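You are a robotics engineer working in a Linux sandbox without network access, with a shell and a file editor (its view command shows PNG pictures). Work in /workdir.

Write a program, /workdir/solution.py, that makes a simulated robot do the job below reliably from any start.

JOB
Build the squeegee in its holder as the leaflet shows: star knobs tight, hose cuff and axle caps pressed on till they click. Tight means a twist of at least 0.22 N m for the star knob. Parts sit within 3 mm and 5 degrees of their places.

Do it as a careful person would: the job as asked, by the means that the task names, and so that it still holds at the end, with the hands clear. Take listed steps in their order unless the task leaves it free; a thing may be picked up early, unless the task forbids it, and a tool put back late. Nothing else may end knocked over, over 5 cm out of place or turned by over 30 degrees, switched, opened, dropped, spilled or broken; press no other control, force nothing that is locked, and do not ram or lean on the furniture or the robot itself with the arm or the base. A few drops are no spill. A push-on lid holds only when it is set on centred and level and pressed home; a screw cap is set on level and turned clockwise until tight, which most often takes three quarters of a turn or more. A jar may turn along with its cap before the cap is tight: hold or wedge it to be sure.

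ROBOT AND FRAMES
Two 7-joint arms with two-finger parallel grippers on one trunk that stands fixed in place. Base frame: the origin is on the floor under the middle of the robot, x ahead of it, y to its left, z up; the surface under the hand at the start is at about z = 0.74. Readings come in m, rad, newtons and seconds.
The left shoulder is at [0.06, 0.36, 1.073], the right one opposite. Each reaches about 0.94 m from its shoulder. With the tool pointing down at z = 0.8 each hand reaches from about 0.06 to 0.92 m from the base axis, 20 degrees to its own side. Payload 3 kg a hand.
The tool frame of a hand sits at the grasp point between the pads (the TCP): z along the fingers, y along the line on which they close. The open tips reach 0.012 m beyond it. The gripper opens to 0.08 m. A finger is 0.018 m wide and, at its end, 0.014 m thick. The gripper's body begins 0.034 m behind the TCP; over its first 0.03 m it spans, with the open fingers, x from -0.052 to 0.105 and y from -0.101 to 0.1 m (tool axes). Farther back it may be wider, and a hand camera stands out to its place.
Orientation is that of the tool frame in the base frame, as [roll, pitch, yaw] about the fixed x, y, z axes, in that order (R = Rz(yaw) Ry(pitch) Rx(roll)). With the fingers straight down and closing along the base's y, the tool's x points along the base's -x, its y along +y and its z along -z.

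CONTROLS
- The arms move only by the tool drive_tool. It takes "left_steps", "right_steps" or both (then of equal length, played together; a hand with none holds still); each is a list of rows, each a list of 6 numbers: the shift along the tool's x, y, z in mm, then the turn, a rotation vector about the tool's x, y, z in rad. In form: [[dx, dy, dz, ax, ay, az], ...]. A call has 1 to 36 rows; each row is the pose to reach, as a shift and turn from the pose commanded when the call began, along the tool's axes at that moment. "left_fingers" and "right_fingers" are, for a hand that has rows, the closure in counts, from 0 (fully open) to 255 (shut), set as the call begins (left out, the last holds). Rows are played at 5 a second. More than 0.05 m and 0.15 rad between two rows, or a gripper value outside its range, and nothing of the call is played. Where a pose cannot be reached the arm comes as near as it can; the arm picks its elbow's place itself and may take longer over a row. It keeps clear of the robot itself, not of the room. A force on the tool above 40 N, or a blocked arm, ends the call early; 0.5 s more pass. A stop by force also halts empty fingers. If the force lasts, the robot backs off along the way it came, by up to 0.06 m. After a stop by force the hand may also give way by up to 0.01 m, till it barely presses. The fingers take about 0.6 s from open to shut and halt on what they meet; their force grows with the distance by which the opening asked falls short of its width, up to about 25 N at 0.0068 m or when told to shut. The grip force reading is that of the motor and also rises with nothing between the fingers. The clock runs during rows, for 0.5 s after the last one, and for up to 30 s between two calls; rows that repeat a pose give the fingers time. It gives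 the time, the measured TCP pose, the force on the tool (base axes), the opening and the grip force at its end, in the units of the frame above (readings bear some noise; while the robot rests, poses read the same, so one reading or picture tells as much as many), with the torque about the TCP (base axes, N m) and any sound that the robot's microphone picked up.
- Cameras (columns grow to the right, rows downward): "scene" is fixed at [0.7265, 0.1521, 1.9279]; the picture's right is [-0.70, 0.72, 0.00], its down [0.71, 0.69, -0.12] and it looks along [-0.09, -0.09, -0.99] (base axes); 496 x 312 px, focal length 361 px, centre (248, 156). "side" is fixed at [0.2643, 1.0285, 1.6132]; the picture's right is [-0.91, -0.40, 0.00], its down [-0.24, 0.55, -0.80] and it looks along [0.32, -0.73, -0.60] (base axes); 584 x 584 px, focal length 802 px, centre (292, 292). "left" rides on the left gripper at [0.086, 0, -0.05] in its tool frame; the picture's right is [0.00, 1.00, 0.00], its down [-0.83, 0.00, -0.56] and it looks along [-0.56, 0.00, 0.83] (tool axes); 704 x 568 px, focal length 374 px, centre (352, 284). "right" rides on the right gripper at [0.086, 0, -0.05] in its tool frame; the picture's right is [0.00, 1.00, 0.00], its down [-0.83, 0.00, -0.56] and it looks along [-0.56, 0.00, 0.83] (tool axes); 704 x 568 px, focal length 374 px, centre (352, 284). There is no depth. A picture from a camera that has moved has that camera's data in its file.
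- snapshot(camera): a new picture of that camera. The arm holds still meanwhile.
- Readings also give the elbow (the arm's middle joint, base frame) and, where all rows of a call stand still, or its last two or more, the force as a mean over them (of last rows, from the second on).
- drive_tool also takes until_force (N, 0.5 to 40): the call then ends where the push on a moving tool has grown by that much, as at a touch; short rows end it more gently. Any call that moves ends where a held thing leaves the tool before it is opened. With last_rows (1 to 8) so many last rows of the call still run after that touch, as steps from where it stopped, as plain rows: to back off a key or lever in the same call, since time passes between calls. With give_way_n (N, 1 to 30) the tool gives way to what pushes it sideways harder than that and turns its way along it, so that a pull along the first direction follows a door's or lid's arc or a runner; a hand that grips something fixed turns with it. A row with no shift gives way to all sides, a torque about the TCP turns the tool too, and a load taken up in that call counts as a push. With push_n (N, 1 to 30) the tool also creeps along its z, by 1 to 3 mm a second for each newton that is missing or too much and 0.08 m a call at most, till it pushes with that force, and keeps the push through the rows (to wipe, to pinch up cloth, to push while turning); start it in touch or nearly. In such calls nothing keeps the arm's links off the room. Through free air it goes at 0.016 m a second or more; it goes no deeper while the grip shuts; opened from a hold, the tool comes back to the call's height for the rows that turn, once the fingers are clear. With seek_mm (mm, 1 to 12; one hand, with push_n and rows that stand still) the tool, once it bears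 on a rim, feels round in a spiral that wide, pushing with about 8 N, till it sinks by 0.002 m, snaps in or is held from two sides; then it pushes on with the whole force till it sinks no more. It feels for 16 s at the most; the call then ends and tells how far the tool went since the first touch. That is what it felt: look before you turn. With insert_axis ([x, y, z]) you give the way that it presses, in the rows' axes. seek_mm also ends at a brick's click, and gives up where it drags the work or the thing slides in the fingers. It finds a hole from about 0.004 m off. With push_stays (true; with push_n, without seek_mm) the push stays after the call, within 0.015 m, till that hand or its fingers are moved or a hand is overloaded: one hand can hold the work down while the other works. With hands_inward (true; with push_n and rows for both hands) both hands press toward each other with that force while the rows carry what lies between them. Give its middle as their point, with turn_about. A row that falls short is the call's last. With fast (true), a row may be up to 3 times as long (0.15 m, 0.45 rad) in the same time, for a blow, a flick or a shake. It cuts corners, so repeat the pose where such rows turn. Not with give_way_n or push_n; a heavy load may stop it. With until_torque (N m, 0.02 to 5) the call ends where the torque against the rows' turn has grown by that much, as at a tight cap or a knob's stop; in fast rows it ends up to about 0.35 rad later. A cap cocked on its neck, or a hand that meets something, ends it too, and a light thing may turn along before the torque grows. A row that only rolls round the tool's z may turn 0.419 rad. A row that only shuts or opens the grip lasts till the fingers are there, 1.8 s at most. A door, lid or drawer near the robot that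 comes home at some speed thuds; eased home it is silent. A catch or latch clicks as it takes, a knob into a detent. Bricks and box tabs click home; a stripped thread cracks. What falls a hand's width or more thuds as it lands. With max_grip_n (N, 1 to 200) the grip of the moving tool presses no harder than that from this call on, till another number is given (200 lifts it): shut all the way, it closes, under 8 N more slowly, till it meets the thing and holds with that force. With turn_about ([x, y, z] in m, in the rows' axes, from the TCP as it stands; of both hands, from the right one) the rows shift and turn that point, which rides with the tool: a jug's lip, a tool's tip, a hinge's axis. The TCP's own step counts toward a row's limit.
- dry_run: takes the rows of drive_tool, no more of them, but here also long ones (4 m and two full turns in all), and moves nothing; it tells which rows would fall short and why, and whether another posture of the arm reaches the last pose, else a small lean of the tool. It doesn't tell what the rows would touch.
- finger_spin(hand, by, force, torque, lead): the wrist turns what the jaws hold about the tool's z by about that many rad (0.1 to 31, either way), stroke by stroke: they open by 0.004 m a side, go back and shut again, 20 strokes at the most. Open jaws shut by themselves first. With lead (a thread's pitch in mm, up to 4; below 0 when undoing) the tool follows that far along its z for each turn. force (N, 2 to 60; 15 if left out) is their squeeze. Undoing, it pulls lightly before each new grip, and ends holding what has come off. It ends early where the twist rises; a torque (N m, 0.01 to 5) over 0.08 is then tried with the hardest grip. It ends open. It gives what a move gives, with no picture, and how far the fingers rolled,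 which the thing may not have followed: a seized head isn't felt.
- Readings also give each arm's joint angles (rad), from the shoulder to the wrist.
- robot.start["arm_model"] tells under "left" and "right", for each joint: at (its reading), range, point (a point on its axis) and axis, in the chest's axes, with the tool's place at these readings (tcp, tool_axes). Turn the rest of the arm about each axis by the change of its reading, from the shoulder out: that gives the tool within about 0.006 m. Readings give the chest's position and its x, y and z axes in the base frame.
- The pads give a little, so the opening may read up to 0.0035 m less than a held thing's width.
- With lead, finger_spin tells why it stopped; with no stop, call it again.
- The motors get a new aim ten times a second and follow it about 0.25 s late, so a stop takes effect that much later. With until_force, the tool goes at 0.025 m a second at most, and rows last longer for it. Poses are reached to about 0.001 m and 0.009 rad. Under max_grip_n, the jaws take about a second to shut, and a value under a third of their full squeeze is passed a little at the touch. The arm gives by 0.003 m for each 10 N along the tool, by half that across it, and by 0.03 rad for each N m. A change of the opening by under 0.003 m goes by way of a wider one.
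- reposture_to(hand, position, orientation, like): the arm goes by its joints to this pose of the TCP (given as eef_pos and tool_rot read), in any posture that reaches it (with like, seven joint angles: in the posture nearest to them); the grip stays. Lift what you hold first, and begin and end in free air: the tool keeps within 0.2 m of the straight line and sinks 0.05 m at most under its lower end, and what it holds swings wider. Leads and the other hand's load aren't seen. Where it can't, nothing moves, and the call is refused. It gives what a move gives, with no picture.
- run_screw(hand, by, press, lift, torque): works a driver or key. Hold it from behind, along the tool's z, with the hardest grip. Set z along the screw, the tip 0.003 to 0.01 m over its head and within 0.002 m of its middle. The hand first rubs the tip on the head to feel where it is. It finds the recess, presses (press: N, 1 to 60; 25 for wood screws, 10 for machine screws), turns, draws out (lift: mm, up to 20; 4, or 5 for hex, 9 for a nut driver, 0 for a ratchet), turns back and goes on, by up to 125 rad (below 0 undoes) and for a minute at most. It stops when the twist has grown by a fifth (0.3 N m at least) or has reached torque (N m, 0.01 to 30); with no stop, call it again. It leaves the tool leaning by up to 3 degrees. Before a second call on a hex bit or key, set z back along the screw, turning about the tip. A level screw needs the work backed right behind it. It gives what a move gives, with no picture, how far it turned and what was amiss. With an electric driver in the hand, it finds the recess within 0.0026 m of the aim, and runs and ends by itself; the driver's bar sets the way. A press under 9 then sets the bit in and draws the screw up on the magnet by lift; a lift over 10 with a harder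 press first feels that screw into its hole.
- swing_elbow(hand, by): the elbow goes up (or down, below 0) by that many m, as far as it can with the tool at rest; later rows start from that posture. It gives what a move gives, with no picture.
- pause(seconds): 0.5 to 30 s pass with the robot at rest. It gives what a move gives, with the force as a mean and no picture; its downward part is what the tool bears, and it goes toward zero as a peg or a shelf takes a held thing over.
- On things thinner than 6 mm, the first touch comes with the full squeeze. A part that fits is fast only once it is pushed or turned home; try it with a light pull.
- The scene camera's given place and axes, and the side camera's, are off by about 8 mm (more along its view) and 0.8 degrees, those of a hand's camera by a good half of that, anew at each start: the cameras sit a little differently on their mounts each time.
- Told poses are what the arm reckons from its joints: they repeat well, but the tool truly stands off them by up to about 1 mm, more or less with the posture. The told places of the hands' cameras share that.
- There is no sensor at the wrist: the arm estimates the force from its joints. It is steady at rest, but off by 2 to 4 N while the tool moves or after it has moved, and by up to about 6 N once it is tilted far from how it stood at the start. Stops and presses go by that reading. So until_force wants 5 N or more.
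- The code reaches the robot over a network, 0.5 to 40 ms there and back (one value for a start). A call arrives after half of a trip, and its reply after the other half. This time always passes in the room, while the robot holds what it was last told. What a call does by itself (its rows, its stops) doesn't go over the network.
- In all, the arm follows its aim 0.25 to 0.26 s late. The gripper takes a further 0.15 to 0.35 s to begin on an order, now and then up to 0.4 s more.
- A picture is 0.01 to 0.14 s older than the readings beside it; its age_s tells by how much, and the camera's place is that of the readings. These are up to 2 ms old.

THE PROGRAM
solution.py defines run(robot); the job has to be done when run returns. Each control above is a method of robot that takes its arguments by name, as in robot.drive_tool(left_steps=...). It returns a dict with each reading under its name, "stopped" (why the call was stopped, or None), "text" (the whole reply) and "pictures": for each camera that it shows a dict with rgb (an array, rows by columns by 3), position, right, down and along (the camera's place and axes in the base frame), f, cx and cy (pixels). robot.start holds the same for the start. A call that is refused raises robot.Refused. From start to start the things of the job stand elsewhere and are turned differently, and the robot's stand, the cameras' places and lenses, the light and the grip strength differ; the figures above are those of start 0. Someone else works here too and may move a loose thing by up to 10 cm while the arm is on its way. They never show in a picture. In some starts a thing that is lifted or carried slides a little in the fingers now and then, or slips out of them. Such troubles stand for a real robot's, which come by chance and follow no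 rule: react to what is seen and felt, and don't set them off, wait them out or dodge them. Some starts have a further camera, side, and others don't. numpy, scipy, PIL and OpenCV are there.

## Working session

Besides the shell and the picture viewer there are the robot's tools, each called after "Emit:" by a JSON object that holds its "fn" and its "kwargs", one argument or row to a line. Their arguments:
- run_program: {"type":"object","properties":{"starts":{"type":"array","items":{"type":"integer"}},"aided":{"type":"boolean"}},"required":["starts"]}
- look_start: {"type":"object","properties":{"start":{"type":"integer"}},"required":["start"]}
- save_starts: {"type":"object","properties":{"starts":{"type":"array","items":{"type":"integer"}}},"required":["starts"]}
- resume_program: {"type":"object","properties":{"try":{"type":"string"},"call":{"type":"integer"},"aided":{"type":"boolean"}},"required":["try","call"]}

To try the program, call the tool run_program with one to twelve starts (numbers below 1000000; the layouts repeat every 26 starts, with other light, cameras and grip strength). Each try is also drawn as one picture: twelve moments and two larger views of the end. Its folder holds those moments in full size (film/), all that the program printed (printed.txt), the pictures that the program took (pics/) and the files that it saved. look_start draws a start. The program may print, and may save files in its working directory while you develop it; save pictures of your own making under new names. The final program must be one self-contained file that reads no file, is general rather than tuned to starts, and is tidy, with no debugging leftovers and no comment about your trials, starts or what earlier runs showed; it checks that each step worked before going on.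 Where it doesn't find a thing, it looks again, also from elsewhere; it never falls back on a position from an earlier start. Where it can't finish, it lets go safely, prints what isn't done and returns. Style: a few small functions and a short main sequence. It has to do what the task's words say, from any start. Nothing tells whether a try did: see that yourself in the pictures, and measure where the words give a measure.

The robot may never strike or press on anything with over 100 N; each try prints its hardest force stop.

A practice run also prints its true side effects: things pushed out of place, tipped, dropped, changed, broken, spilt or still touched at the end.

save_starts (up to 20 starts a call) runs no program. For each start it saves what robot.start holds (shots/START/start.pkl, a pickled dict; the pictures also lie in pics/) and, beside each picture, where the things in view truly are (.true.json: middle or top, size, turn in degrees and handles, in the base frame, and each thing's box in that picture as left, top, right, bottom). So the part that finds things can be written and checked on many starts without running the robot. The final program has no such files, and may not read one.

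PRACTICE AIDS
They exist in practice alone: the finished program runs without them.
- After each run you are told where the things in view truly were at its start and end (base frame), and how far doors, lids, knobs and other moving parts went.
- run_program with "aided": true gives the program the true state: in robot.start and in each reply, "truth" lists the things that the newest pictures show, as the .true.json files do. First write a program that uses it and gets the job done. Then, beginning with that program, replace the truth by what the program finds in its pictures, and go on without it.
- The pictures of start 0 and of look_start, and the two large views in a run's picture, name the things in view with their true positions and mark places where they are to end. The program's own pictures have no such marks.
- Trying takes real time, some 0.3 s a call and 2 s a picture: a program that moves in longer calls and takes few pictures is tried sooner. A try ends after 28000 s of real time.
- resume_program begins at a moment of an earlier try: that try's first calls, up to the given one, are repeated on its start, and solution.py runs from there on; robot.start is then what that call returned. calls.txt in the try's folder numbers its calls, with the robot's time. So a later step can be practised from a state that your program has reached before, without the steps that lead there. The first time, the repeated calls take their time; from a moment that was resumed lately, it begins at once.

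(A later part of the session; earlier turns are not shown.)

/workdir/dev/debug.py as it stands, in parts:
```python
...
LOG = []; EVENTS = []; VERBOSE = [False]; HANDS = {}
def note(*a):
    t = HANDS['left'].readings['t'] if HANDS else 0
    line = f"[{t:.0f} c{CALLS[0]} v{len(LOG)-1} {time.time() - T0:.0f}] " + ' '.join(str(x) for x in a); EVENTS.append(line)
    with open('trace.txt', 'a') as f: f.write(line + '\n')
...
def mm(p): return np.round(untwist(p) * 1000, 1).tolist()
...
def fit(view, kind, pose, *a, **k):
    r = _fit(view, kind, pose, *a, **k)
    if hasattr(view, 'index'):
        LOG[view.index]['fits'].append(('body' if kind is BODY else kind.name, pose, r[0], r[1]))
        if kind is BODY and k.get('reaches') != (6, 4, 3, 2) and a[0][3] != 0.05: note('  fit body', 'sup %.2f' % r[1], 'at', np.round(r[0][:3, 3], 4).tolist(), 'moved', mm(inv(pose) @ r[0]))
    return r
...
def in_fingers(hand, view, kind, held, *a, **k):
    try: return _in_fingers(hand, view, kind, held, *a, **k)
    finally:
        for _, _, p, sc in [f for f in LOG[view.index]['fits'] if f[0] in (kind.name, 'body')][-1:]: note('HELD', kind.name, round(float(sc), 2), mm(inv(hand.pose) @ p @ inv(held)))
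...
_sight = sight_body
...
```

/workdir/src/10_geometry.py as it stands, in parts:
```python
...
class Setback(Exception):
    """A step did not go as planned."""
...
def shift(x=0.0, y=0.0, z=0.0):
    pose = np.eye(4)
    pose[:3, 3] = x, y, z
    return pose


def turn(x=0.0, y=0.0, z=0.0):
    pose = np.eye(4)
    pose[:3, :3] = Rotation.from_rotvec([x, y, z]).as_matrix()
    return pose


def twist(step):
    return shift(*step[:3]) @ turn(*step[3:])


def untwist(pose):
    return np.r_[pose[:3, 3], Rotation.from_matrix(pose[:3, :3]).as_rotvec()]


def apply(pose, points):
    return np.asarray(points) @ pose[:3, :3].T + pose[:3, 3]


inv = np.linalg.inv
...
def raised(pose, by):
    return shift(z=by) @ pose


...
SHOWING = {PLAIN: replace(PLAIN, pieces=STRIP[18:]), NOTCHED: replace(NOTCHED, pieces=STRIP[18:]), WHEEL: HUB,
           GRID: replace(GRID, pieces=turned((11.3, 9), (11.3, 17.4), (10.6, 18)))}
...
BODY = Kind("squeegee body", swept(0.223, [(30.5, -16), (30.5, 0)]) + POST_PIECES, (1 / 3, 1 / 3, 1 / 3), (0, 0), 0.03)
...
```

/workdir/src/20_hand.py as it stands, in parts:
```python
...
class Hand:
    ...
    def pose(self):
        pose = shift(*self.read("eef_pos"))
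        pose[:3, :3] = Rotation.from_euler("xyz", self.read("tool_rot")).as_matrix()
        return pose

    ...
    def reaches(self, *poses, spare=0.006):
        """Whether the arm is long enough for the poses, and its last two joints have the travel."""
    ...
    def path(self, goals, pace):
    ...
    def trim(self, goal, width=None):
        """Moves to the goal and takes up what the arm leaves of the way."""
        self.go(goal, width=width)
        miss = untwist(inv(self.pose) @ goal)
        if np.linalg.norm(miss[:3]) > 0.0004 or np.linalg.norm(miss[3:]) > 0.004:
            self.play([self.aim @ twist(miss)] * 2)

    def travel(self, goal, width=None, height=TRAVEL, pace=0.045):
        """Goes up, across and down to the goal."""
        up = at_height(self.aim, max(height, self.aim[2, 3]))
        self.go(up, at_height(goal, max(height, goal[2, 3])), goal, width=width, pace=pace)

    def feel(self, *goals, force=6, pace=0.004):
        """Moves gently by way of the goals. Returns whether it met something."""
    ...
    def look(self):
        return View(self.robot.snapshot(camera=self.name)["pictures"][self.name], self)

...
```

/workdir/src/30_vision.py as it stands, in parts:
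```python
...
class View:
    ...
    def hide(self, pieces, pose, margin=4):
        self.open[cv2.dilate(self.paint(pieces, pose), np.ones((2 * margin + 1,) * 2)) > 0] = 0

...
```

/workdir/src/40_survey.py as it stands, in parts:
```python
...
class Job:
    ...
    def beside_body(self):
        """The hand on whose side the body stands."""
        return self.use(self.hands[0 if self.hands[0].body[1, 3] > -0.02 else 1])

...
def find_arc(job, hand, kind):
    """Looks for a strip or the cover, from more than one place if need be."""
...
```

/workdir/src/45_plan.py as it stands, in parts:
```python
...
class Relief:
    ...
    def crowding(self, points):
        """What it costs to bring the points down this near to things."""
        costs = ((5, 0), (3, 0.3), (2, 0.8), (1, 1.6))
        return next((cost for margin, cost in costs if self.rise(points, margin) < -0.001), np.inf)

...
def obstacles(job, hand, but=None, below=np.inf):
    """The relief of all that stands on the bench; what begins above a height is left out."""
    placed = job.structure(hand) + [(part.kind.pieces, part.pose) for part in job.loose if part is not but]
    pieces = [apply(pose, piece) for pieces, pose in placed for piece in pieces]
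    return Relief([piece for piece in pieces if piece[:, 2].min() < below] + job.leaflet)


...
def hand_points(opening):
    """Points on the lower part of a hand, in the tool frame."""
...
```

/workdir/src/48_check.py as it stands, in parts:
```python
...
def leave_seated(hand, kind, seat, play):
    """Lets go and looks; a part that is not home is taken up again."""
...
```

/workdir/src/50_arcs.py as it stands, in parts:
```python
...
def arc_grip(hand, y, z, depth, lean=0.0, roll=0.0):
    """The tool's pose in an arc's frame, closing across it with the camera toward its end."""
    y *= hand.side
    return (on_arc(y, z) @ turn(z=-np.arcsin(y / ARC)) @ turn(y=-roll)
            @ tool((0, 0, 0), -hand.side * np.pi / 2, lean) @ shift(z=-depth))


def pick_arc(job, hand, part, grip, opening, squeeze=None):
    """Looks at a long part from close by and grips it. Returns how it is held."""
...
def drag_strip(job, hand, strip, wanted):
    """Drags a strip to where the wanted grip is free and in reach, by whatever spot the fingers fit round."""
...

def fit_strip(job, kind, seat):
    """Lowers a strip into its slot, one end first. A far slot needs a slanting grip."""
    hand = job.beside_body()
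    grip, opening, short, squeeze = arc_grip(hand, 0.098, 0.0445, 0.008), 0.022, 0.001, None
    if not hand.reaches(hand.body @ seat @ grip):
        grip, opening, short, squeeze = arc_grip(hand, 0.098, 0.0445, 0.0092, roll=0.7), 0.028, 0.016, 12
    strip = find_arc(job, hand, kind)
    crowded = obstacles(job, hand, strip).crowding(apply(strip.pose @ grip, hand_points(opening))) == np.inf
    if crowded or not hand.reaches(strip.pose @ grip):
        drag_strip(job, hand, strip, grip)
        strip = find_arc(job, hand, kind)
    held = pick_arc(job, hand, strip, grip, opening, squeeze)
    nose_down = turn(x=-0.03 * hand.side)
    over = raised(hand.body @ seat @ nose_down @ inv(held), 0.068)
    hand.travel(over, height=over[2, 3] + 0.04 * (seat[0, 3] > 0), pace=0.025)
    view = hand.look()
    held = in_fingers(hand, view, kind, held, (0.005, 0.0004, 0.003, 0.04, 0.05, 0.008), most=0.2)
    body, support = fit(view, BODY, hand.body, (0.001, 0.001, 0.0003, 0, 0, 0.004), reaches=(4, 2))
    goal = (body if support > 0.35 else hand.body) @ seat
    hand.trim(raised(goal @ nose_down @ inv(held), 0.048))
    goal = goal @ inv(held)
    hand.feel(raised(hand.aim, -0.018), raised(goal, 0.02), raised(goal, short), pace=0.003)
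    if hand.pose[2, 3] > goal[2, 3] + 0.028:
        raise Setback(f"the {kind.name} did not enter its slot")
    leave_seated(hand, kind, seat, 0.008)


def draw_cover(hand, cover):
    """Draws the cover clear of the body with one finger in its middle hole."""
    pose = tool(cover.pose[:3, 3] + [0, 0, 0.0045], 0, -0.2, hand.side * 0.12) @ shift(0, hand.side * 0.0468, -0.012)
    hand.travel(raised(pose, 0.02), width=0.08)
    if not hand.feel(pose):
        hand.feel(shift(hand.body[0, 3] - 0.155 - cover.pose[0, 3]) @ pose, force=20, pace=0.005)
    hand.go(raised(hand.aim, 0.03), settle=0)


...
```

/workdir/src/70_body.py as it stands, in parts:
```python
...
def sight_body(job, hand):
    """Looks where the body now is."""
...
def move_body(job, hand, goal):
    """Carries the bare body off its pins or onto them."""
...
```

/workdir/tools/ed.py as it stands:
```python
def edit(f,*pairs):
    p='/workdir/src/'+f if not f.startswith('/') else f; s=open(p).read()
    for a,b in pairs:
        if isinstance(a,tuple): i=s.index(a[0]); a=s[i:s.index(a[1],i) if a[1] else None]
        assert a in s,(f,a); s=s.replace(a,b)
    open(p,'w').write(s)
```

```bash
cd /workdir && cat src/60_round.py src/70_body.py src/80_run.py
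```

```text
# ---------------------------------------------------------------- the round parts

def approach(job, plan, part, back, height):
    """Brings the hand at least this high over its stance at a part, and clear of all that is near."""
    hand, stance = plan.hand, plan.pick
    pose = backed(stance.pose, stance.slide + back)
    rise = obstacles(job, hand, part).rise(apply(pose, hand_points(stance.opening)), 6)
    pose = raised(pose, max(rise + 0.006, height))
    if abs(at_height(hand.aim, pose[2, 3]) - pose).max() > 0.012:
        hand.travel(pose, width=stance.opening)
    hand.trim(pose, width=stance.opening)


def find_again(job, part, looks):
    """Measures a loose part and its neighbours afresh, with one look after another till it shows."""
    part.score = 0
    for look in looks:
        look()
        for other in job.loose:
            if other is not part and other.kind is part.kind and distance(other.middle, part.middle) < part.kind.radius:
                return other
    job.loose = [other for other in job.loose if other is not part]
    raise Setback(f"a {part.kind.name} is not where it was")


def look_closely(job, plan, part, back):
    approach(job, plan, part, back, 0.045)
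    job.notice(job.look_at_bench(plan.hand), ROUND)


def grasp(hand, kind, stance):
    """Brings the fingers round a part, grips it and takes it out from under the body's edge."""
    entry = backed(stance.pose, stance.slide)
    try:
        for goal in (entry, stance.pose) if stance.slide else (entry,):
            if hand.feel(goal) and distance(hand.pose, goal) > 0.003:
                raise Setback(f"the fingers struck something by the {kind.name}")
        hand.take(kind)
        hand.source = entry
        return hand.pose
    except Setback:
        hand.grip(stance.opening)
        raise
    finally:
        if stance.slide:
            hand.feel(raised(hand.aim, 0.001), raised(at_height(entry, hand.aim[2, 3]), 0.001), force=15)


def pick_round(job, part, plan, seat=None):
    """Picks a round part up. Returns the hand, how it holds the part, and its stance at the part's place."""
    kind, job.missed = part.kind, part.middle[:2, 3]
    if plan.cost == np.inf:
        raise Setback(f"the hands can't get at a {kind.name}")
    hand = job.use(plan.hand)
    part = find_again(job, part, [partial(look_closely, job, plan, part, back) for back in (0, 0.04, 0.08)])
    plan = plan_carry(job, [hand], part, seat)
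    if plan.cost == np.inf:
        raise Setback(f"the fingers don't fit round a {kind.name}")
    tips = apply(plan.pick.pose, hand_points(plan.pick.opening))[:, 2].min()
    approach(job, plan, part, 0, part.corners[:, 2].max() + 0.004 - tips)
    job.tried.append(plan.pick.pose)
    held = inv(grasp(hand, kind, plan.pick)) @ part.pose
    held[1, 3] = inv(plan.hold)[1, 3]
    job.loose.remove(part)
    return hand, held, plan.put


def set_out(job, part, plan):
    """Moves a part to a free place on the bench; one that has fallen over is stood up on the way."""
    hand, held, stance = pick_round(job, part, plan)
    carry(job, hand, part.kind, held, raised(stance.pose, 0.008))
    hand.feel(raised(stance.pose, 0.0005), pace=0.002)
    part = Part(part.kind, hand.pose @ held)
    hand.let_go()
    if part.tilt > 0.05:
        scan(job, hand, *part.middle[:2, 3], 0.22)
    else:
        job.loose.append(replace(part, pose=at_height(part.pose, TABLE)))


def rake(job, part):
    """Draws a part out of a place where the fingers don't fit round it."""
    hand, job.missed = job.hands[int(part.pose[1, 3] < 0)], part.middle[:2, 3]
    part = find_again(job, part, [partial(scan, job, hand, *job.missed, 0.22)])
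    start, end = plan_rake(job, hand, part)
    hand.travel(raised(start, part.kind.height + 0.02), width=0)
    hand.trim(raised(start, part.kind.height + 0.004))
    if hand.feel(start):
        raise Setback(f"the fingers struck something by the {part.kind.name}")
    hand.feel(end, force=10, pace=0.005)
    job.loose.remove(part)
    scan(job, hand, *hand.pose[:2, 3], 0.22)


def make_room(job, part):
    """Sets a part out or, where the hands can't get at it, its nearest neighbour."""
    for other in sorted(job.loose, key=lambda other: distance(other.middle, part.middle)):
        if other.kind in ROUND and distance(other.middle, part.middle) < 0.09:
            plan = plan_carry(job, job.hands, other)
            if plan.cost < np.inf:
                return set_out(job, other, plan)
    rake(job, part)


def choose(job, kind, seat):
    """The leftmost part of a kind, with a plan to bring it. One that is awkward to bring is first set out."""
    for _ in range(6):
        part = max(find_round(job, [kind]), key=lambda part: part.pose[1, 3])
        plan = plan_carry(job, job.hands, part, seat)
        if plan.cost < AWKWARD or plan.cost < plan_carry(job, job.hands, part).cost + 0.5:
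            break
        make_room(job, part)
    return part, plan


def post_place(job, hand, view, kind, seat):
    """Where a seat is, corrected by the neck or by the part that is already on its post."""
    for part in (Part(NECK, np.eye(4)), *job.built):
        if part.kind is GUIDES.get(kind) and abs(part.pose[1, 3] - seat[1, 3]) < 0.01:
            seen = on_body(view, hand, part.kind, part.pose, (0.002, 0.002, 0.0005, 0, 0, 0))
            if seen.score > 0.4:
                return at_height(seen.pose, (hand.body @ seat)[2, 3])
    return hand.body @ seat


def bring(job, kind, seat):
    """Fetches a part and holds it just over its post. Returns the hand, the grip and the stance."""
    hand, held, stance = pick_round(job, *choose(job, kind, seat), seat)
    rise = obstacles(job, hand).rise((hand.body @ seat)[None, :3, 3], 2)
    over = raised(stance.pose, max(rise + 0.012, OVER_NECK - seat[2, 3]) - stance.drop)
    fronts = [shift(-by) @ over for by in (0.09, 0.07)]
    fronts = [pose for pose in fronts if hand.reaches(pose, at_height(pose, hand.aim[2, 3] + 0.03))]
    carry(job, hand, kind, held, *fronts[:1], backed(over, kind.radius * (kind in GUIDES)))
    view = hand.look()
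    held = in_fingers(hand, view, kind, held, (0.002, 0.0006, 0.002, 0.005, 0.02, 0.02))
    place = raised(post_place(job, hand, view, kind, seat), stance.drop)
    stance.pose = shift(*(place[:3, 3] - (stance.pose @ held)[:3, 3])) @ stance.pose
    hand.trim(raised(stance.pose, rise + 0.003 - stance.drop))
    return hand, held, stance


def fit_loose(job, kind, seat):
    """Sets on a part that only has to rest on its seat."""
    hand, _, stance = bring(job, kind, seat)
    lower(hand, kind, stance.pose, 0.0025)
    leave_seated(hand, kind, seat, 0.006)


def fit_seal(job, kind, seat):
    """The seal is held by its wall, so it is let go over the neck, and pressed home if it hangs."""
    hand, held, stance = bring(job, kind, seat)
    hand.feel(stance.pose, pace=0.002)
    hand.let_go()
    astride = raised(stance.pose @ shift(y=held[1, 3]), 0.005 - stance.drop)
    for _ in range(2):
        if is_seated(hand, kind, seat):
            return
        hand.go(raised(astride, 0.045), width=0.035)
        with suppress(Setback):
            lower(hand, kind, astride, 0.004)
        hand.go(at_height(hand.aim, astride[2, 3] + 0.06), width=0.05)
    if not is_seated(hand, kind, seat):
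        raise Setback("the seal did not go home")


def fit_snap(job, kind, seat):
    """Sets a part on and presses, harder each time, till it clicks."""
    hand, _, stance = bring(job, kind, seat)
    lower(hand, kind, stance.pose, 0.007)
    for force in (12, 20, 28):
        hand.feel(raised(hand.aim, -0.03), force=force, pace=0.0015)
        if hand.clicked:
            return hand.let_go()
    raise Setback(f"the {kind.name} did not click")


def lobes_seen(hand, place):
    """The turn of the knob between the open fingers, times five; nan if it doesn't show."""
    knob = measure(hand.look(), KNOB, place, (0.001, 0.001, 0.003, 0, 0, 0.3), alone=False)
    return 5 * heading(knob.pose) if knob.score > 0.2 else np.nan


def screw_down(hand, place, stroke):
    """Turns the held knob stroke by stroke till it is seen to stand while the pads slip. Returns whether so."""
    start, done, stalls, lobes = raised(hand.aim, -0.001), 0, 0, np.nan

    def swung(angles):
        return [place @ turn(z=-angle) @ inv(place) @ raised(start, -LEAD * min(done + angle, THREAD))
                for angle in angles]

    while stalls < 5 and done < 2 * THREAD:
        angle = stroke if done < THREAD else min(stroke, 0.75 * LOBE)
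        hand.play(swung([0, 0, *np.linspace(0, angle, round(8 * angle) + 1)]), 0, max_grip_n=KNOB_GRIP)
        done += angle
        hand.play([hand.aim] * 2 + swung(np.linspace(angle, 0, 4)[1:]), 0.045, fast=True)
        if done >= THREAD:
            before, lobes = lobes, lobes_seen(hand, place)
            stalls += abs(wrapped(lobes - before)) < 0.7
    return stalls == 5


def fit_knob(job, kind, seat):
    hand, held, stance = bring(job, kind, seat)
    hand.feel(raised(stance.pose, 0.003), pace=0.002)
    if not screw_down(hand, shift(*(hand.pose @ held)[:2, 3], (hand.body @ seat)[2, 3]), stance.stroke):
        hand.grip(0)
        raise Setback("a star knob did not tighten")
    leave_seated(hand, kind, seat, 0.01)


# ---------------------------------------------------------------- parts that the body hems in

def alone(job, body, steps=()):
    """The job as it would be with the body in this pose, these steps done and nothing else on the bench."""
    then = copy(job)
    then.body, then.loose, then.built = body, [], [Part(kind, seat) for _, kind, seat in steps]
    return then


def is_hemmed_in(job, part):
    """Whether there will be no firm hold on a part once the steps before its own are done."""
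    last = max(index for index, (_, kind, _) in enumerate(STEPS) if kind is part.kind)
    planners = [Planner(alone(job, np.eye(4), STEPS[:last]), hand, part, STEPS[last][2]) for hand in job.hands]
    return all(planner.pick(hold, AWKWARD - cost).pose is None
               for planner in planners for hold, cost in firm_holds(part.kind))


def hemmed_in(job, side):
    """The parts that the body hems in on its left or its right half."""
    return [part for part in job.loose if part.kind in ROUND and not part.fallen
            and side * (part.pose - job.hands[0].body)[1, 3] > 0 and is_hemmed_in(job, part)]


def is_home(body):
    return np.linalg.norm(body[:3, 3]) < 0.004 and np.linalg.norm(untwist(body)[3:]) < 0.03


def sight_body(job, hand):
    """Looks where the body now is."""
    hand.travel(overlook(hand, (hand.body @ job.body)[:3, 3], 0.26), width=0.08)
    view = hand.look()
    pose, support = fit(view, BODY, hand.body, (0.002, 0.002, 0.002, 0.005, 0.005, 0.01), reaches=(4, 3, 2))
    if support < 0.45:
        pose, support = max((find_body(view, TABLE + z, 0.03) for z in (PLATE, PLATE_THICKNESS + COVER.height, 0.038)),
                            key=lambda result: result[1])
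    if support < 0.4:
        raise Setback("the body was not seen clearly")
    job.body = inv(hand.body) @ pose


def neck_grip(job, hand, goal):
    """A grip on the neck that closes across the body as far as reach allows, so that the body can't nod."""
    start, relief = hand.body @ job.body, obstacles(job, hand)
    ways = product(np.arange(0, 2 * np.pi, np.pi / 18), np.arange(-0.4, 0.61, 0.1))
    for yaw, lean in sorted(ways, key=lambda way: abs(np.cos(way[0])) + 0.5 * abs(way[1])):
        grip = turn(z=yaw) @ hold_at(lean, (0, 0, 0.003), 0.02)
        poses = [raised(place @ grip, by) for place in (start, goal) for by in (0, 0.06)]
        if hand.reaches(*poses) and relief.crowding(apply(start @ grip, hand_points(0.044))) < 1:
            return grip
    raise Setback("the hands can't get at the body")


def body_in_fingers(hand, held):
    """Measures how the body sits in the fingers. It may have turned about its neck."""
    view, pose = hand.look(), hand.pose @ held
    fits = [fit(view, BODY, pose @ turn(z=yaw), (0.001, 0.001, 0.002, 0.05, 0.02, 0.02)) for yaw in np.arange(-0.3, 0.31, 0.03)]
    pose, support = max(fits, key=lambda result: result[1])
    if support < 0.35:
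        raise Setback("the body has slid in the fingers")
    return inv(hand.pose) @ pose


def move_body(job, hand, goal):
    """Carries the bare body off its pins or onto them."""
    start, grip = hand.body @ job.body, neck_grip(job, hand, goal)
    hand.travel(raised(start @ grip, 0.04), width=0.044)
    start, _ = fit(hand.look(), BODY, start, (0.002, 0.002, 0.002, 0.005, 0.005, 0.01))
    hand.trim(raised(start @ grip, 0.03))
    if hand.feel(start @ grip):
        raise Setback("the fingers struck the body")
    hand.take(BODY)
    held = inv(hand.pose) @ start
    for place in (start, goal):
        hand.go(at_height(place, OVER_PINS) @ inv(held), pace=0.008)
        hand.source = place @ inv(held)
        held = body_in_fingers(hand, held)
    hand.trim(at_height(goal, OVER_PINS - 0.008) @ inv(held))
    lower(hand, BODY, goal @ inv(held), 0.005)
    hand.let_go()
    job.body = inv(hand.body) @ goal
    sight_body(job, hand)


def clear_away(job, find, *details):
    """Sets parts out till no more are found."""
    for _ in range(8):
        parts = find(job, *details)
        if not parts:
            return
        make_room(job, parts[0])
    raise Setback("a part could not be cleared away")


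def underneath(job, footprint):
    return [part for part in job.loose if part.kind in ROUND and footprint.rise(part.corners, 6) > 0.01]


def lay_body_aside(job, side):
    """Lays the body on the cover, a little to one side, once the small parts there are out of its way."""
    cover = next((part for part in job.loose if part.kind is COVER), None) or find_arc(job, job.beside_body(), COVER)
    goal = raised(slid(cover.pose, cover.pose[1, 3] - job.hands[0].body[1, 3] - side * 0.04), COVER.height + PLATE_THICKNESS)
    clear_away(job, underneath, Relief([apply(goal, piece) for piece in BODY.pieces]))
    move_body(job, job.beside_body(), goal)


def clear_body(job):
    """Sets out the parts that lie under or behind the body, while it is bare and can be lifted off."""
    for side in (1, -1):
        if any(plan_carry(alone(job, job.body), job.hands, part).cost > AWKWARD for part in hemmed_in(job, side)):
            lay_body_aside(job, -side)
        clear_away(job, hemmed_in, side)


def seat_body(job):
    """Sees that the body is in its holder, and puts it back if it has been lifted off."""
    hand = job.beside_body()
    sight_body(job, hand)
    if not is_home(job.body):
        move_body(job, hand, hand.body)
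    if not is_home(job.body):
        raise Setback("the body did not go home")
    job.body = np.eye(4)


# ---------------------------------------------------------------- the job

STEPS = [(fit_strip, PLAIN, shift(SLOTS[0], 0, -0.04)),
         (fit_strip, NOTCHED, shift(SLOTS[1], 0, -0.04)),
         (fit_cover, COVER, shift(z=0.009)),
         *((fit_loose, WASHER, on_arc(y, 0.018)) for y in STUDS),
         *((fit_knob, KNOB, on_arc(y, 0.026)) for y in STUDS),
         (fit_loose, GRID, shift(z=0.038)),
         (fit_seal, SEAL, shift(z=0.018)),
         (fit_snap, CUFF, shift(z=0.0267)),
         *((fit_loose, BUSH, on_arc(y, 0.0)) for y in AXLES),
         *((fit_loose, WHEEL, on_arc(y, 0.0025)) for y in AXLES),
         *((fit_snap, CAP, on_arc(y, 0.021)) for y in AXLES)]


def put_back(hand):
    """Sets what the hand still holds down where it came from, and lifts the hand clear."""
    if hand.source is not None and hand.width > 0.003:
        hand.feel(raised(hand.aim, 0.01), force=30)
        if not hand.feel(at_height(hand.aim, max(hand.aim[2, 3], TRAVEL - 0.03)), force=15):
            with suppress(Setback):
                hand.travel(raised(hand.source, 0.02), height=TRAVEL - 0.03, pace=0.03)
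            hand.feel(at_height(hand.aim, hand.source[2, 3] + 0.0005), pace=0.003)
    hand.let_go()


def recover(job):
    """Frees the hands and looks again where the part in work was last seen."""
    for hand in job.hands:
        if hand.source is not None and hand.width < 0.003:
            job.missed = hand.pose[:2, 3]
        if hand.source is not None or hand.aim[2, 3] < TRAVEL:
            with suppress(Setback):
                put_back(hand)
    if job.missed is not None:
        scan(job, job.hands[int(job.missed[1] < 0)], *job.missed, 0.28)


def attempt(job, step, *details, tries=8):
    """Does one step, beginning it afresh after a setback. Returns whether it worked."""
    job.tried = []
    for _ in range(tries):
        job.missed = None
        try:
            step(job, *details)
            return True
        except Setback as setback:
            print(f"Setback: {setback}.")
        with suppress(Setback):
            recover(job)
    return False


def build(job):
    for step, kind, seat in STEPS[len(job.built):]:
        if not attempt(job, step, kind, seat):
            return
        job.built.append(Part(kind, seat))


def run(robot):
    job = Job(robot)
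    if attempt(job, survey):
        attempt(job, clear_body)
        if attempt(job, seat_body):
            build(job)
    for hand in job.hands:
        with suppress(Setback):
            hand.park()
    left = [kind.name for _, kind, _ in STEPS[len(job.built):]]
    print("Not done: " + ", ".join(left) if left else "The squeegee is built.")
```

```bash
cd /workdir && cat dev/debug.py dev/x2.py res.sh tools/ed.py tools/tr.sh
```

```text
# ======== dev hooks
import pickle, time, traceback, os, builtins
np.set_printoptions(precision=4, suppress=True, linewidth=200)
Kind.__repr__ = lambda s: s.name
LOG = []; EVENTS = []; VERBOSE = [False]; HANDS = {}
def note(*a):
    t = HANDS['left'].readings['t'] if HANDS else 0
    line = f"[{t:.0f} c{CALLS[0]} v{len(LOG)-1} {time.time() - T0:.0f}] " + ' '.join(str(x) for x in a); EVENTS.append(line)
    with open('trace.txt', 'a') as f: f.write(line + '\n')
CALLS = [0]; T0 = time.time()
def mm(p): return np.round(untwist(p) * 1000, 1).tolist()
_init = Hand.__init__
def _i(self, robot, name, readings):
    _init(self, robot, name, readings); HANDS[name] = self
Hand.__init__ = _i
def _look(self):
    CALLS[0] += 1
    pic = self.robot.snapshot(camera=self.name)["pictures"][self.name]
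    v = View(pic, self); v.index = len(LOG)
    import inspect
    LOG.append(dict({k: x for k, x in pic.items() if k != 'rgb'}, jpg=cv2.imencode('.png', pic['rgb'])[1] if SAVE_PICS else None, cam=self.name, tcp=self.pose, width=self.width, gain=self.gain, mount=self.mount, body=self.body, fits=[], tag=inspect.stack()[1].function, t=self.readings['t']))
    return v
SAVE_PICS = False
Hand.look = _look
_fit = fit
def fit(view, kind, pose, *a, **k):
    r = _fit(view, kind, pose, *a, **k)
    if hasattr(view, 'index'):
        LOG[view.index]['fits'].append(('body' if kind is BODY else kind.name, pose, r[0], r[1]))
        if kind is BODY and k.get('reaches') != (6, 4, 3, 2) and a[0][3] != 0.05: note('  fit body', 'sup %.2f' % r[1], 'at', np.round(r[0][:3, 3], 4).tolist(), 'moved', mm(inv(pose) @ r[0]))
    return r
_play = Hand.play
def _p(self, poses, width=None, **o):
    CALLS[0] += 1
    import inspect
    try: e = _play(self, poses, width, **dict(o))
    except Setback as x: note('REFUSED', x); raise
    r = self.readings
    extra = ' | '.join(l for l in r['text'].split('\n') if not l.startswith(('t:', 'left_', 'right_', 'chest', 'left j', 'right j')))
    who = '>'.join(f.function for f in inspect.stack()[1:3][::-1])
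    o = {k: v for k, v in o.items() if k != 'insert_axis'}
    note(self.name[0], who, len(poses), 'w>%.4f' % width if width is not None else '', o or '', 'p', self.read('eef_pos').tolist(), 'miss', np.round(np.r_[self.pose[:3, 3] - poses[-1][:3, 3], untwist(self.pose @ inv(poses[-1]))[3:]] * 1000, 1).tolist(), 'F', self.read('ft_force').tolist(), 'T', self.read('ft_torque').tolist(), 'w', self.width, float(self.read('grip_force')), extra)
    return e
Hand.play = _p
_park = Hand.park
def _pk(self):
    orig = self.robot.reposture_to
    class R:
        def __getattr__(s, n): return getattr(robot, n)
        def reposture_to(s, **k): CALLS[0] += 1; note('REPOSTURE', self.name, self.read('joint angles')); return orig(**k)
    robot = self.robot; self.robot = R()
    try: _park(self)
    finally: self.robot = robot
Hand.park = _pk
_measure = measure
def measure(view, kind, *a, **k):
    n = len(LOG[view.index]['fits']) if hasattr(view, 'index') else 0
    p = _measure(view, kind, *a, **k)
    if hasattr(view, 'index'):
        LOG[view.index]['fits'][n:] = [(kind.name, a[0], p.pose, p.score)]
    return p
def dump():
    pickle.dump(LOG, open('log.pkl', 'wb'))
_run = run
def print(*a, **k):
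    note('PRINT', *a)
    if not str(a[0]).startswith('Setback'): builtins.print(str(a[0])[:60], *a[1:], **k)
def run(robot):
    t0 = time.time()
    try: _run(robot)
    except Exception: 
        note(traceback.format_exc()); builtins.print(traceback.format_exc()[-400:])
    dump(); print('real s', round(time.time() - t0), 'cpu', round(time.process_time()))
ALL_KINDS = {k.name: k for k in (PLAIN, NOTCHED, COVER) + ROUND}
def mark(job, name):
    """saves the state so that a resumed try can go on from here"""
    st = dict(hands=[{k: v for k, v in h.__dict__.items() if k not in ('robot', 'readings')} for h in job.hands],
              loose=[(p.kind.name, p.pose, p.score) for p in job.loose], built=[(p.kind.name, p.pose, p.score) for p in job.built],
              leaflet=job.leaflet, body=job.body, readings={k: v for k, v in job.hands[0].readings.items() if k not in ('pictures', 'truth')}, calls=CALLS[0])
    pickle.dump(st, open(f'state_{CALLS[0]}.pkl', 'wb')); note('MARK', name, CALLS[0]); dump()
def restore(robot, path):
    import base64; st = pickle.loads(base64.b64decode(path)); job = Job.__new__(Job); job.hands = []
    for d in st['hands']:
        h = Hand.__new__(Hand); h.__dict__.update(d); h.robot = robot; h.readings = st['readings']; h.readings.update({k: v for k, v in robot.start.items() if k in h.readings}); h.aim = h.pose if distance(h.aim, h.pose) > 0.0015 else h.aim; job.hands.append(h); HANDS[h.name] = h
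    job.missed = None; job.tried = []; job.body = st.get('body', np.eye(4)); job.leaflet = st.get('leaflet', [])
    for h in job.hands: h.__dict__.setdefault('source', None); h.__dict__.setdefault('clicked', False)
    job.loose, job.built = ([Part(ALL_KINDS[n], p, s) for n, p, s in st[k]] for k in ('loose', 'built')); CALLS[0] = st['calls']
    return job
def truth_near(hand, place, r=0.03):
    CALLS[0] += 1
    t = hand.robot.snapshot(camera=hand.name).get('truth') or []
    if isinstance(t, dict): t = t.get('things', t)
    try: return [(x['name'], x['centre'], x.get('yaw'), x.get('tilt'), x.get('foot_top_z')) for x in t if 'centre' in x and np.hypot(x['centre'][0] - place[0, 3], x['centre'][1] - place[1, 3]) < r]
    except Exception: return str(t)[:400]
START = os.getcwd().split('start')[-1]
_attempt = attempt
SKIP = []; TRUST = []; GO_ON = False
def attempt(job, step, *a, **k):
    name = a[0].name if a else step.__name__
    if a and a[0] in SKIP: return True
    note('STEP', len(job.built), name)
    if step is not survey: mark(job, f'before {len(job.built)} {name}')
    r = _attempt(job, step, *a, **(dict(tries=4) if GO_ON else k))
    if a and not r and GO_ON: note('GAVE UP', name); r = True
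    if step is survey: pickle.dump(([h.body for h in job.hands], [(p.kind.name, p.pose, p.score) for p in job.loose], job.leaflet), open('layout.pkl', 'wb'))
    if step is survey: note('LOOSE', len(job.loose), [(p.kind.name.split()[-1], *np.round(p.pose[:2, 3] * 1000).astype(int).tolist(), round(float(p.score), 2)) for p in job.loose])
    return r
_in_fingers = in_fingers
def in_fingers(hand, view, kind, held, *a, **k):
    try: return _in_fingers(hand, view, kind, held, *a, **k)
    finally:
        for _, _, p, sc in [f for f in LOG[view.index]['fits'] if f[0] in (kind.name, 'body')][-1:]: note('HELD', kind.name, round(float(sc), 2), mm(inv(hand.pose) @ p @ inv(held)))
_on_body = on_body
def on_body(view, hand, kind, seat, spread):
    p = _on_body(view, hand, kind, seat, spread); note('ONBODY', LOG[view.index]['tag'], kind.name, round(float(p.score), 2), mm(inv(hand.body @ seat) @ p.pose)); return p
_is_seated = is_seated
def is_seated(hand, kind, seat):
    r = _is_seated(hand, kind, seat)
    if not r: note('NOT SEATED', kind.name)
    return r or kind in TRUST
_plan_carry = plan_carry
def plan_carry(job, hands, part, seat=None):
    r = _plan_carry(job, hands, part, seat)
    note('PLAN', part.kind.name, 'out' if seat is None else '', np.round(part.pose[:2, 3], 4), round(r.cost, 2), *([r.hand.name, 'lean %.2f' % np.arccos(-r.hold[2, 2]), 'put %.1f' % r.put.cost, r.put.drop, round(r.put.stroke, 2)] if r.hand else [])); return r
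_sight = sight_body
def sight_body(job, hand):
    _sight(job, hand); note('SIGHT', mm(job.body))
_grasp = grasp
def grasp(hand, kind, stance):
    note('GRASP', kind.name, 'cost %.2f' % stance.cost, 'play %.0f' % ((stance.opening - kind.grip_width) * 1000), 'slide', stance.slide); return _grasp(hand, kind, stance)
def topple(job):
    todo = [p.pose[:2, 3] for k in (CUFF, KNOB, GRID, BUSH, CAP) for p in job.loose if p.kind is k]
    for xy in todo:
        try:
            part = min(job.loose, key=lambda p: np.linalg.norm(p.pose[:2, 3] - xy))
            if np.linalg.norm(part.pose[:2, 3] - xy) > .01 or part.fallen: continue
            hand, held, stance = pick_round(job, part, plan_carry(job, job.hands, part))
            up = raised(hand.aim, 0.035)
            up = next(p for p in [up @ turn(y=-a) for a in (1.0, 0.9, 0.8, 0.7, 0.6, 0.5, 0.4, 0.3)] + [up @ turn(y=0.6), up] if hand.reaches(p) and apply(p, hand_points(0.04))[:, 2].min() > TABLE + .012)
            hand.go(raised(hand.aim, 0.05), up)
            hand.grip(hand.width + 0.012); hand.source = None
            hand.go(raised(hand.aim, 0.03), settle=6, width=0.08)
            note('DROPPED', part.kind.name, xy); scan(job, hand, *xy, 0.28)
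        except Setback as s:
            print('Setback', s)
            with suppress(Setback): recover(job)
def stand(job):
    for _ in range(14):
        fallen = [p for p in find_round(job, ROUND) if p.fallen]
        note('FALLEN', [(p.kind.name.split()[-1], round(float(p.tilt), 1), *np.round(p.middle[:2, 3] * 1000).astype(int).tolist(), round(float(p.score), 2)) for p in fallen], len(job.loose))
        if not fallen: return
        make_room(job, fallen[0])
_build = build
def build(job):
    if int(START) not in (5, 10, 15): return _build(job)
    rest = STEPS[3:]; STEPS[3:] = []; _build(job); STEPS.extend(rest)
    topple(job); attempt(job, stand); SKIP.extend([KNOB, WASHER, WHEEL][:1]); _build(job)
_screw_down = screw_down
def screw_down(hand, axis, stroke):
    r = _screw_down(hand, axis, stroke)
    if int(START) in (84, 54, 59) and not globals().get('DONE'):
        globals()['DONE'] = True
        def tell(tag): note('TORQUE', tag, 'yaw %.3f' % untwist(hand.pose @ inv(base))[5], 'T', hand.read('ft_torque').tolist(), 'F', hand.read('ft_force').tolist())
        base = hand.aim
        hand.play([hand.aim] * 4); tell('after')
        hand.play([hand.aim] * 5, 0.045); tell('open'); t0 = hand.read('ft_torque')[2]
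        hand.play([axis @ turn(z=0.3) @ inv(axis) @ base] * 1 if False else hand.path([axis @ turn(z=0.3) @ inv(axis) @ base], 0.02) + [axis @ turn(z=0.3) @ inv(axis) @ base] * 3); tell('back')
        hand.play([hand.aim] * 6, 0); tell('shut')
        for a in np.arange(0.27, -0.5, -0.03):
            hand.play([axis @ turn(z=a) @ inv(axis) @ base] * 3); tell('%.2f' % a)
            if abs(hand.read('ft_torque')[2] - t0) > 0.9: break
        hand.play([hand.aim] * 5, 0.045); tell('open'); hand.play([hand.aim] * 5, 0)
    return r
#!/bin/bash
# res.sh RUNDIR CALL 'code' : builds a solution that goes on from a mark
cd /workdir
python3 - "$1" "$2" "$3" <<'P'
import sys,pickle,base64
run,call,code=sys.argv[1:]
open('/tmp/r.py','w').write('\n\ndef run(robot):\n    job = restore(robot, "%s")\n'%base64.b64encode(open(f'runs/{run}/state_{call}.pkl','rb').read()).decode()+''.join('    '+l+'\n' for l in code.split('\n')))
P
./build.sh /tmp/r.py
def edit(f,*pairs):
    p='/workdir/src/'+f if not f.startswith('/') else f; s=open(p).read()
    for a,b in pairs:
        if isinstance(a,tuple): i=s.index(a[0]); a=s[i:s.index(a[1],i) if a[1] else None]
        assert a in s,(f,a); s=s.replace(a,b)
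    open(p,'w').write(s)
#!/bin/bash
# tr.sh RUNDIR fromcall tocall : compact trace
awk -v a=$2 -v b=$3 '{c=substr($2,2)+0} c>=a && c<=b' $1/trace.txt | sed -E -e "s/\{[^}]*\}//" -e 's/stopped in row ([0-9]+).*the force on the tool changed.*/TOUCH\1/' -e 's/\| stopped in row [0-9]+ \([a-z ]*\)//' -e 's/ T \[[^]]*\]//' -e 's/stops so far[^|]*\|?//' -e 's/, / /g' -e 's/^\[[0-9]+ (c[0-9]+ v-?[0-9]+) [0-9]+\]/\1/' | cut -c1-${W:-200}
```

```bash
cd /workdir && python3 - <<'E'
import sys; sys.path.insert(0,'tools')
from ed import edit
edit('50_arcs.py',
(('def fit_strip(job, kind, seat):','def draw_cover'),'''def enter_slot(job, hand, kind, seat, held, short):
    """Lowers the held strip into its slot, one end first, till it is this short of its seat."""
    nose_down = turn(x=-0.03 * hand.side)
    for aside in (0, -0.0015, 0.0015):
        over = raised(hand.body @ seat @ nose_down @ inv(held), 0.068)
        hand.travel(over, height=over[2, 3] + 0.04 * (seat[0, 3] > 0), pace=0.025)
        view = hand.look()
        held = in_fingers(hand, view, kind, held, (0.005, 0.0004, 0.003, 0.04, 0.05, 0.008), most=0.2)
        for part in job.built:
            view.hide(SHOWING[part.kind].pieces, hand.body @ part.pose)
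        body, support = fit(view, BODY, hand.body, (0.001, 0.001, 0.0003, 0, 0, 0.004), reaches=(4, 2))
        place = (body if support > 0.35 else hand.body) @ seat @ shift(aside)
        hand.trim(raised(place @ nose_down @ inv(held), 0.048))
        goal = place @ inv(held)
        hand.feel(raised(hand.aim, -0.018), raised(goal, 0.02), raised(goal, short), pace=0.003)
        if hand.pose[2, 3] < goal[2, 3] + 0.028:
            return
    raise Setback(f"the {kind.name} did not enter its slot")


def fit_strip(job, kind, seat):
    """Sets a strip into its slot. A far slot needs a slanting grip."""
    hand = job.beside_body()
    grip, opening, short, squeeze = arc_grip(hand, 0.098, 0.0445, 0.008), 0.022, 0.001, None
    if not hand.reaches(hand.body @ seat @ grip):
        grip, opening, short, squeeze = arc_grip(hand, 0.098, 0.0445, 0.0092, roll=0.7), 0.028, 0.016, 12
    strip = find_arc(job, hand, kind)
    crowded = obstacles(job, hand, strip).crowding(apply(strip.pose @ grip, hand_points(opening))) == np.inf
    if crowded or not hand.reaches(strip.pose @ grip):
        drag_strip(job, hand, strip, grip)
        strip = find_arc(job, hand, kind)
    enter_slot(job, hand, kind, seat, pick_arc(job, hand, strip, grip, opening, squeeze), short)
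    leave_seated(hand, kind, seat, 0.008)


'''))
edit('70_body.py',
(('def is_home(body):','def sight_body'),''),
('''    job.body = inv(hand.body) @ pose


def neck_grip''','''    off = untwist(inv(hand.body) @ pose)
    at_home = np.linalg.norm(off[:3]) < 0.004 and np.linalg.norm(off[3:]) < 0.03
    job.body = np.eye(4) if at_home else twist(off)
    return at_home


def neck_grip'''),
('"""Looks where the body now is."""','"""Looks where the body now is. Returns whether it is in its holder."""'),
('''"""Carries the bare body off its pins or onto them."""''','''"""Carries the bare body off its pins or onto them. Returns whether it is then in its holder."""'''),
('''    job.body = inv(hand.body) @ goal
    sight_body(job, hand)''','''    job.body = inv(hand.body) @ goal
    return sight_body(job, hand)'''),
('''can be lifted off."""
    for side in (1, -1):''','''can be lifted off."""
    sight_body(job, job.beside_body())
    for side in (1, -1):'''),
(('''    sight_body(job, hand)
    if not is_home(job.body):
        move_body''',None),'''    if not (sight_body(job, hand) or move_body(job, hand, hand.body)):
        raise Setback("the body did not go home")
'''))
edit('/workdir/dev/debug.py',
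('''    pic = self.robot.snapshot(camera=self.name)["pictures"][self.name]
''','''    reply = self.robot.snapshot(camera=self.name); pic = reply["pictures"][self.name]; TRUTH[0] = reply.get('truth') or []
'''),
('SAVE_PICS = False\n','SAVE_PICS = False; TRUTH = [[]]\n'),
("    _sight(job, hand); note('SIGHT', mm(job.body))","    r = _sight(job, hand); note('SIGHT', mm(job.body)); return r"),
("_grasp = grasp\n","""_lobes_seen = lobes_seen
def lobes_seen(hand, place):
    r = _lobes_seen(hand, place); t = TRUTH[0]
    if isinstance(t, dict): t = t.get('things', t)
    try: t = [(x['centre'][2], x.get('yaw'), x.get('tilt')) for x in t if 'knob' in x['name'] and np.hypot(x['centre'][0] - place[0, 3], x['centre'][1] - place[1, 3]) < 0.02]
    except Exception: t = str(t)[:200]
    note('LOBES %.1f' % (np.degrees(r / 5) % 72), 'score %.2f' % LOG[-1]['fits'][-1][3], t); return r
_grasp = grasp
"""))
E
tail -12 src/70_body.py; ls runs | tail -20; grep -h "finger_spin\|truth" /tmp/e.txt 2>/dev/null | head -3; head -c 1500 /tmp/e.txt
```

```text
    sight_body(job, job.beside_body())
    for side in (1, -1):
        if any(plan_carry(alone(job, job.body), job.hands, part).cost > AWKWARD for part in hemmed_in(job, side)):
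            lay_body_aside(job, -side)
        clear_away(job, hemmed_in, side)


def seat_body(job):
    """Sees that the body is in its holder, and puts it back if it has been lifted off."""
    hand = job.beside_body()
    if not (sight_body(job, hand) or move_body(job, hand, hand.body)):
        raise Setback("the body did not go home")
025_start21
025_start24
025_start25
025_start3
025_start4
025_start5
025_start8
026_start10
026_start15
026_start5
026_start51
026_start54
026_start59
026_start60
026_start63
026_start66
026_start69
026_start81
026_start84
027_start84
    t = [x for x in hand.robot.snapshot(camera='left')['truth'] if x['name'] == 'star knob' and np.hypot(*(np.array(x['centre'][:2]) - place[:2, 3])) < .02]
hand = job.hands[0]; hand.aim = hand.pose; place = hand.body @ on_arc(0.135)
def knob():
    t = [x for x in hand.robot.snapshot(camera='left')['truth'] if x['name'] == 'star knob' and np.hypot(*(np.array(x['centre'][:2]) - place[:2, 3])) < .02]
    return t[0] if t else {}
note('FULL', knob())
axis = shift(*place[:3, 3]); base = hand.aim
hand.play([base] * 6, 0); off = (inv(hand.pose) @ axis)[:3, 3]; note('OFF', off)
hand.play([base] * 5, 0.045)
def at(a): return axis @ turn(z=-a) @ inv(axis) @ base
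for stroke in range(4):
    hand.play([hand.aim] * 6, 0)
    for a in np.arange(0, 1.26, 0.4 if stroke == 0 else 0.1):
        hand.play(hand.path([at(a)], 0.02) + [at(a)] * 2); k = knob()
        note('TORQUE', stroke, '%.2f' % a, k.get('yaw'), k.get('centre'), hand.read('ft_torque').tolist(), hand.read('ft_force').tolist(), 'heard' in hand.readings['text'])
    hand.play([hand.aim] * 4, 0.045); note('OPEN', hand.read('ft_torque').tolist(), knob().get('yaw')); base = raised(base, -0.0002 * (stroke < 2)); hand.go(at(0))
```

```bash
cd /workdir && grep -h "TORQ\|KNOB\|ANG" runs/027*/trace.txt | cut -c1-220 | head -70; cat shots/0/pics/*left*.true.json | head -c 600
```

```text
[528 c165 v-1 651] TORQUE 0 0.00 -61.0 [0.821, 0.085, 0.831] [-0.16, 0.11, 0.13] [-1.2, 0.3, 1.6] False
[530 c166 v-1 658] TORQUE 0 0.40 -84.0 [0.821, 0.085, 0.831] [-0.26, 0.01, 0.03] [-0.4, 1.8, -0.6] False
[531 c167 v-1 664] TORQUE 0 0.80 -107.0 [0.82, 0.085, 0.831] [-0.19, 0.19, -0.02] [4.3, 2.8, 0.9] False
[533 c168 v-1 670] TORQUE 0 1.20 -130.0 [0.82, 0.085, 0.831] [-0.2, 0.16, 0.09] [4.0, 1.2, 2.1] False
[542 c172 v-1 685] TORQUE 1 0.00 -130.0 [0.821, 0.085, 0.831] [-0.27, 0.09, 0.01] [0.0, 4.1, 0.9] False
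[543 c173 v-1 689] TORQUE 1 0.10 -135.0 [0.821, 0.085, 0.831] [-0.18, 0.09, -0.04] [-0.3, 3.6, 0.5] False
[544 c174 v-1 693] TORQUE 1 0.20 -141.0 [0.821, 0.085, 0.831] [-0.22, 0.04, 0.01] [0.4, 4.7, 1.2] False
[545 c175 v-1 696] TORQUE 1 0.30 -147.0 [0.821, 0.085, 0.831] [-0.23, 0.2, 0.01] [0.4, 4.2, 0.7] False
[546 c176 v-1 701] TORQUE 1 0.40 -153.0 [0.821, 0.085, 0.831] [-0.36, -0.07, 0.03] [-0.5, 5.5, 1.3] False
[547 c177 v-1 704] TORQUE 1 0.50 -159.0 [0.82, 0.085, 0.831] [-0.15, 0.08, 0.03] [-0.8, 4.9, 2.5] False
[548 c178 v-1 708] TORQUE 1 0.60 -164.0 [0.82, 0.085, 0.831] [-0.11, 0.08, 0.09] [4.7, 2.1, 1.7] False
[550 c179 v-1 711] TORQUE 1 0.70 -170.0 [0.82, 0.085, 0.831] [-0.14, 0.11, 0.08] [5.3, 1.0, 2.0] False
[551 c180 v-1 715] TORQUE 1 0.80 -175.0 [0.82, 0.085, 0.831] [0.0, -0.03, 0.09] [5.1, 0.7, 1.4] False
[552 c181 v-1 718] TORQUE 1 0.90 179.0 [0.82, 0.085, 0.831] [-0.21, 0.28, 0.08] [6.1, 1.8, 0.6] False
[553 c182 v-1 722] TORQUE 1 1.00 174.0 [0.82, 0.085, 0.831] [-0.23, -0.02, 0.18] [3.9, 1.9, 3.1] False
[554 c183 v-1 726] TORQUE 1 1.10 168.0 [0.82, 0.085, 0.831] [-0.3, 0.21, 0.08] [4.6, 1.9, 2.2] False
[556 c184 v-1 730] TORQUE 1 1.20 166.0 [0.82, 0.085, 0.831] [0.03, 0.0, 0.28] [4.3, 1.5, 2.3] False
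[564 c188 v-1 742] TORQUE 2 0.00 166.0 [0.821, 0.085, 0.831] [-0.27, 0.0, -0.04] [-2.0, 3.4, 1.4] False
[565 c189 v-1 745] TORQUE 2 0.10 162.0 [0.821, 0.085, 0.831] [-0.13, 0.14, 0.16] [1.0, 0.8, 0.9] False
[566 c190 v-1 749] TORQUE 2 0.20 162.0 [0.821, 0.085, 0.831] [0.05, 0.08, 0.13] [0.2, -1.2, 1.6] False
[567 c191 v-1 753] TORQUE 2 0.30 160.0 [0.821, 0.085, 0.831] [-0.3, -0.12, 0.2] [0.8, 1.0, 0.7] False
[568 c192 v-1 757] TORQUE 2 0.40 156.0 [0.821, 0.085, 0.831] [-0.14, 0.16, 0.18] [-0.2, -0.3, 3.4] False
[569 c193 v-1 761] TORQUE 2 0.50 150.0 [0.821, 0.085, 0.831] [-0.54, 0.15, 0.26] [-0.1, 1.9, 1.4] False
[570 c194 v-1 766] TORQUE 2 0.60 147.0 [0.821, 0.085, 0.831] [0.28, 0.17, 0.03] [1.2, -0.7, 0.5] False
[572 c195 v-1 770] TORQUE 2 0.70 143.0 [0.821, 0.085, 0.831] [-0.19, 0.12, 0.36] [-1.9, 3.6, 2.7] False
[573 c196 v-1 774] TORQUE 2 0.80 143.0 [0.821, 0.085, 0.831] [-0.16, 0.28, 0.31] [0.0, 3.8, 3.9] False
[574 c197 v-1 778] TORQUE 2 0.90 142.0 [0.821, 0.085, 0.831] [-0.01, 0.02, 0.18] [-1.4, 2.6, 3.8] False
[575 c198 v-1 783] TORQUE 2 1.00 142.0 [0.821, 0.085, 0.831] [0.05, -0.05, 0.32] [-1.0, 2.6, 3.4] False
[576 c199 v-1 787] TORQUE 2 1.10 141.0 [0.821, 0.085, 0.831] [-0.27, 0.11, 0.36] [-0.5, 5.9, 3.2] False
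[578 c200 v-1 792] TORQUE 2 1.20 141.0 [0.821, 0.085, 0.831] [-0.25, 0.08, 0.39] [-0.1, 4.8, 2.6] False
[586 c204 v-1 804] TORQUE 3 0.00 141.0 [0.821, 0.085, 0.831] [-0.04, 0.12, 0.07] [0.5, -0.2, 1.5] False
[587 c205 v-1 808] TORQUE 3 0.10 140.0 [0.821, 0.085, 0.831] [-0.02, 0.15, 0.25] [2.1, -0.4, 2.0] False
[588 c206 v-1 812] TORQUE 3 0.20 140.0 [0.821, 0.085, 0.831] [-0.35, 0.13, 0.3] [2.9, -0.4, 2.1] False
[589 c207 v-1 816] TORQUE 3 0.30 139.0 [0.821, 0.085, 0.831] [-0.12, 0.13, 0.41] [0.2, 1.4, 0.5] False
[590 c208 v-1 820] TORQUE 3 0.40 139.0 [0.821, 0.085, 0.831] [-0.32, 0.22, 0.28] [-2.9, 1.6, 5.7] False
[591 c209 v-1 824] TORQUE 3 0.50 138.0 [0.821, 0.085, 0.831] [-0.19, 0.0, 0.17] [0.0, -0.2, 1.8] False
[592 c210 v-1 827] TORQUE 3 0.60 138.0 [0.821, 0.085, 0.831] [-0.32, -0.03, 0.2] [-4.0, 1.6, 1.1] False
[594 c211 v-1 832] TORQUE 3 0.70 138.0 [0.821, 0.085, 0.831] [-0.39, 0.22, 0.26] [0.6, 1.6, 2.5] False
[595 c212 v-1 836] TORQUE 3 0.80 137.0 [0.821, 0.085, 0.831] [0.2, 0.02, 0.21] [0.7, -0.6, 2.3] False
[596 c213 v-1 839] TORQUE 3 0.90 136.0 [0.821, 0.085, 0.831] [-0.15, 0.02, 0.35] [0.7, 4.2, 2.5] False
[597 c214 v-1 843] TORQUE 3 1.00 136.0 [0.821, 0.085, 0.831] [-0.44, 0.03, 0.31] [-1.1, 4.4, 1.7] False
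[598 c215 v-1 847] TORQUE 3 1.10 136.0 [0.821, 0.085, 0.831] [0.1, 0.12, 0.25] [-0.7, 3.7, 1.7] False
[599 c216 v-1 851] TORQUE 3 1.20 135.0 [0.821, 0.085, 0.831] [-0.13, 0.19, 0.25] [4.3, 2.5, 2.1] False
{"time_s": 0.0, "things": [{"name": "notched rubber strip", "centre": [0.657, -0.05, 0.764], "size": [0.34, 0.034, 0.049], "yaw": -90.0, "tilt": 0, "foot_top_z": [0.74, 0.789], "box": [0, 188, 206, 239]}, {"name": "plain rubber strip", "centre": [0.597, -0.077, 0.764], "size": [0.34, 0.034, 0.049], "yaw": -86.0, "tilt": 0, "foot_top_z": [0.74, 0.789], "box": [0, 121, 161, 161]}, {"name": "clamp cover", "centre": [0.72, -0.05, 0.744], "size": [0.336, 0.08, 0.009], "yaw": -90.0, "tilt": 0, "foot_top_z": [0.74, 0.749], "box": [0, 222, 220, 289]}, {"name": "thick washer", "centre": [0.884, 0.318, 
```

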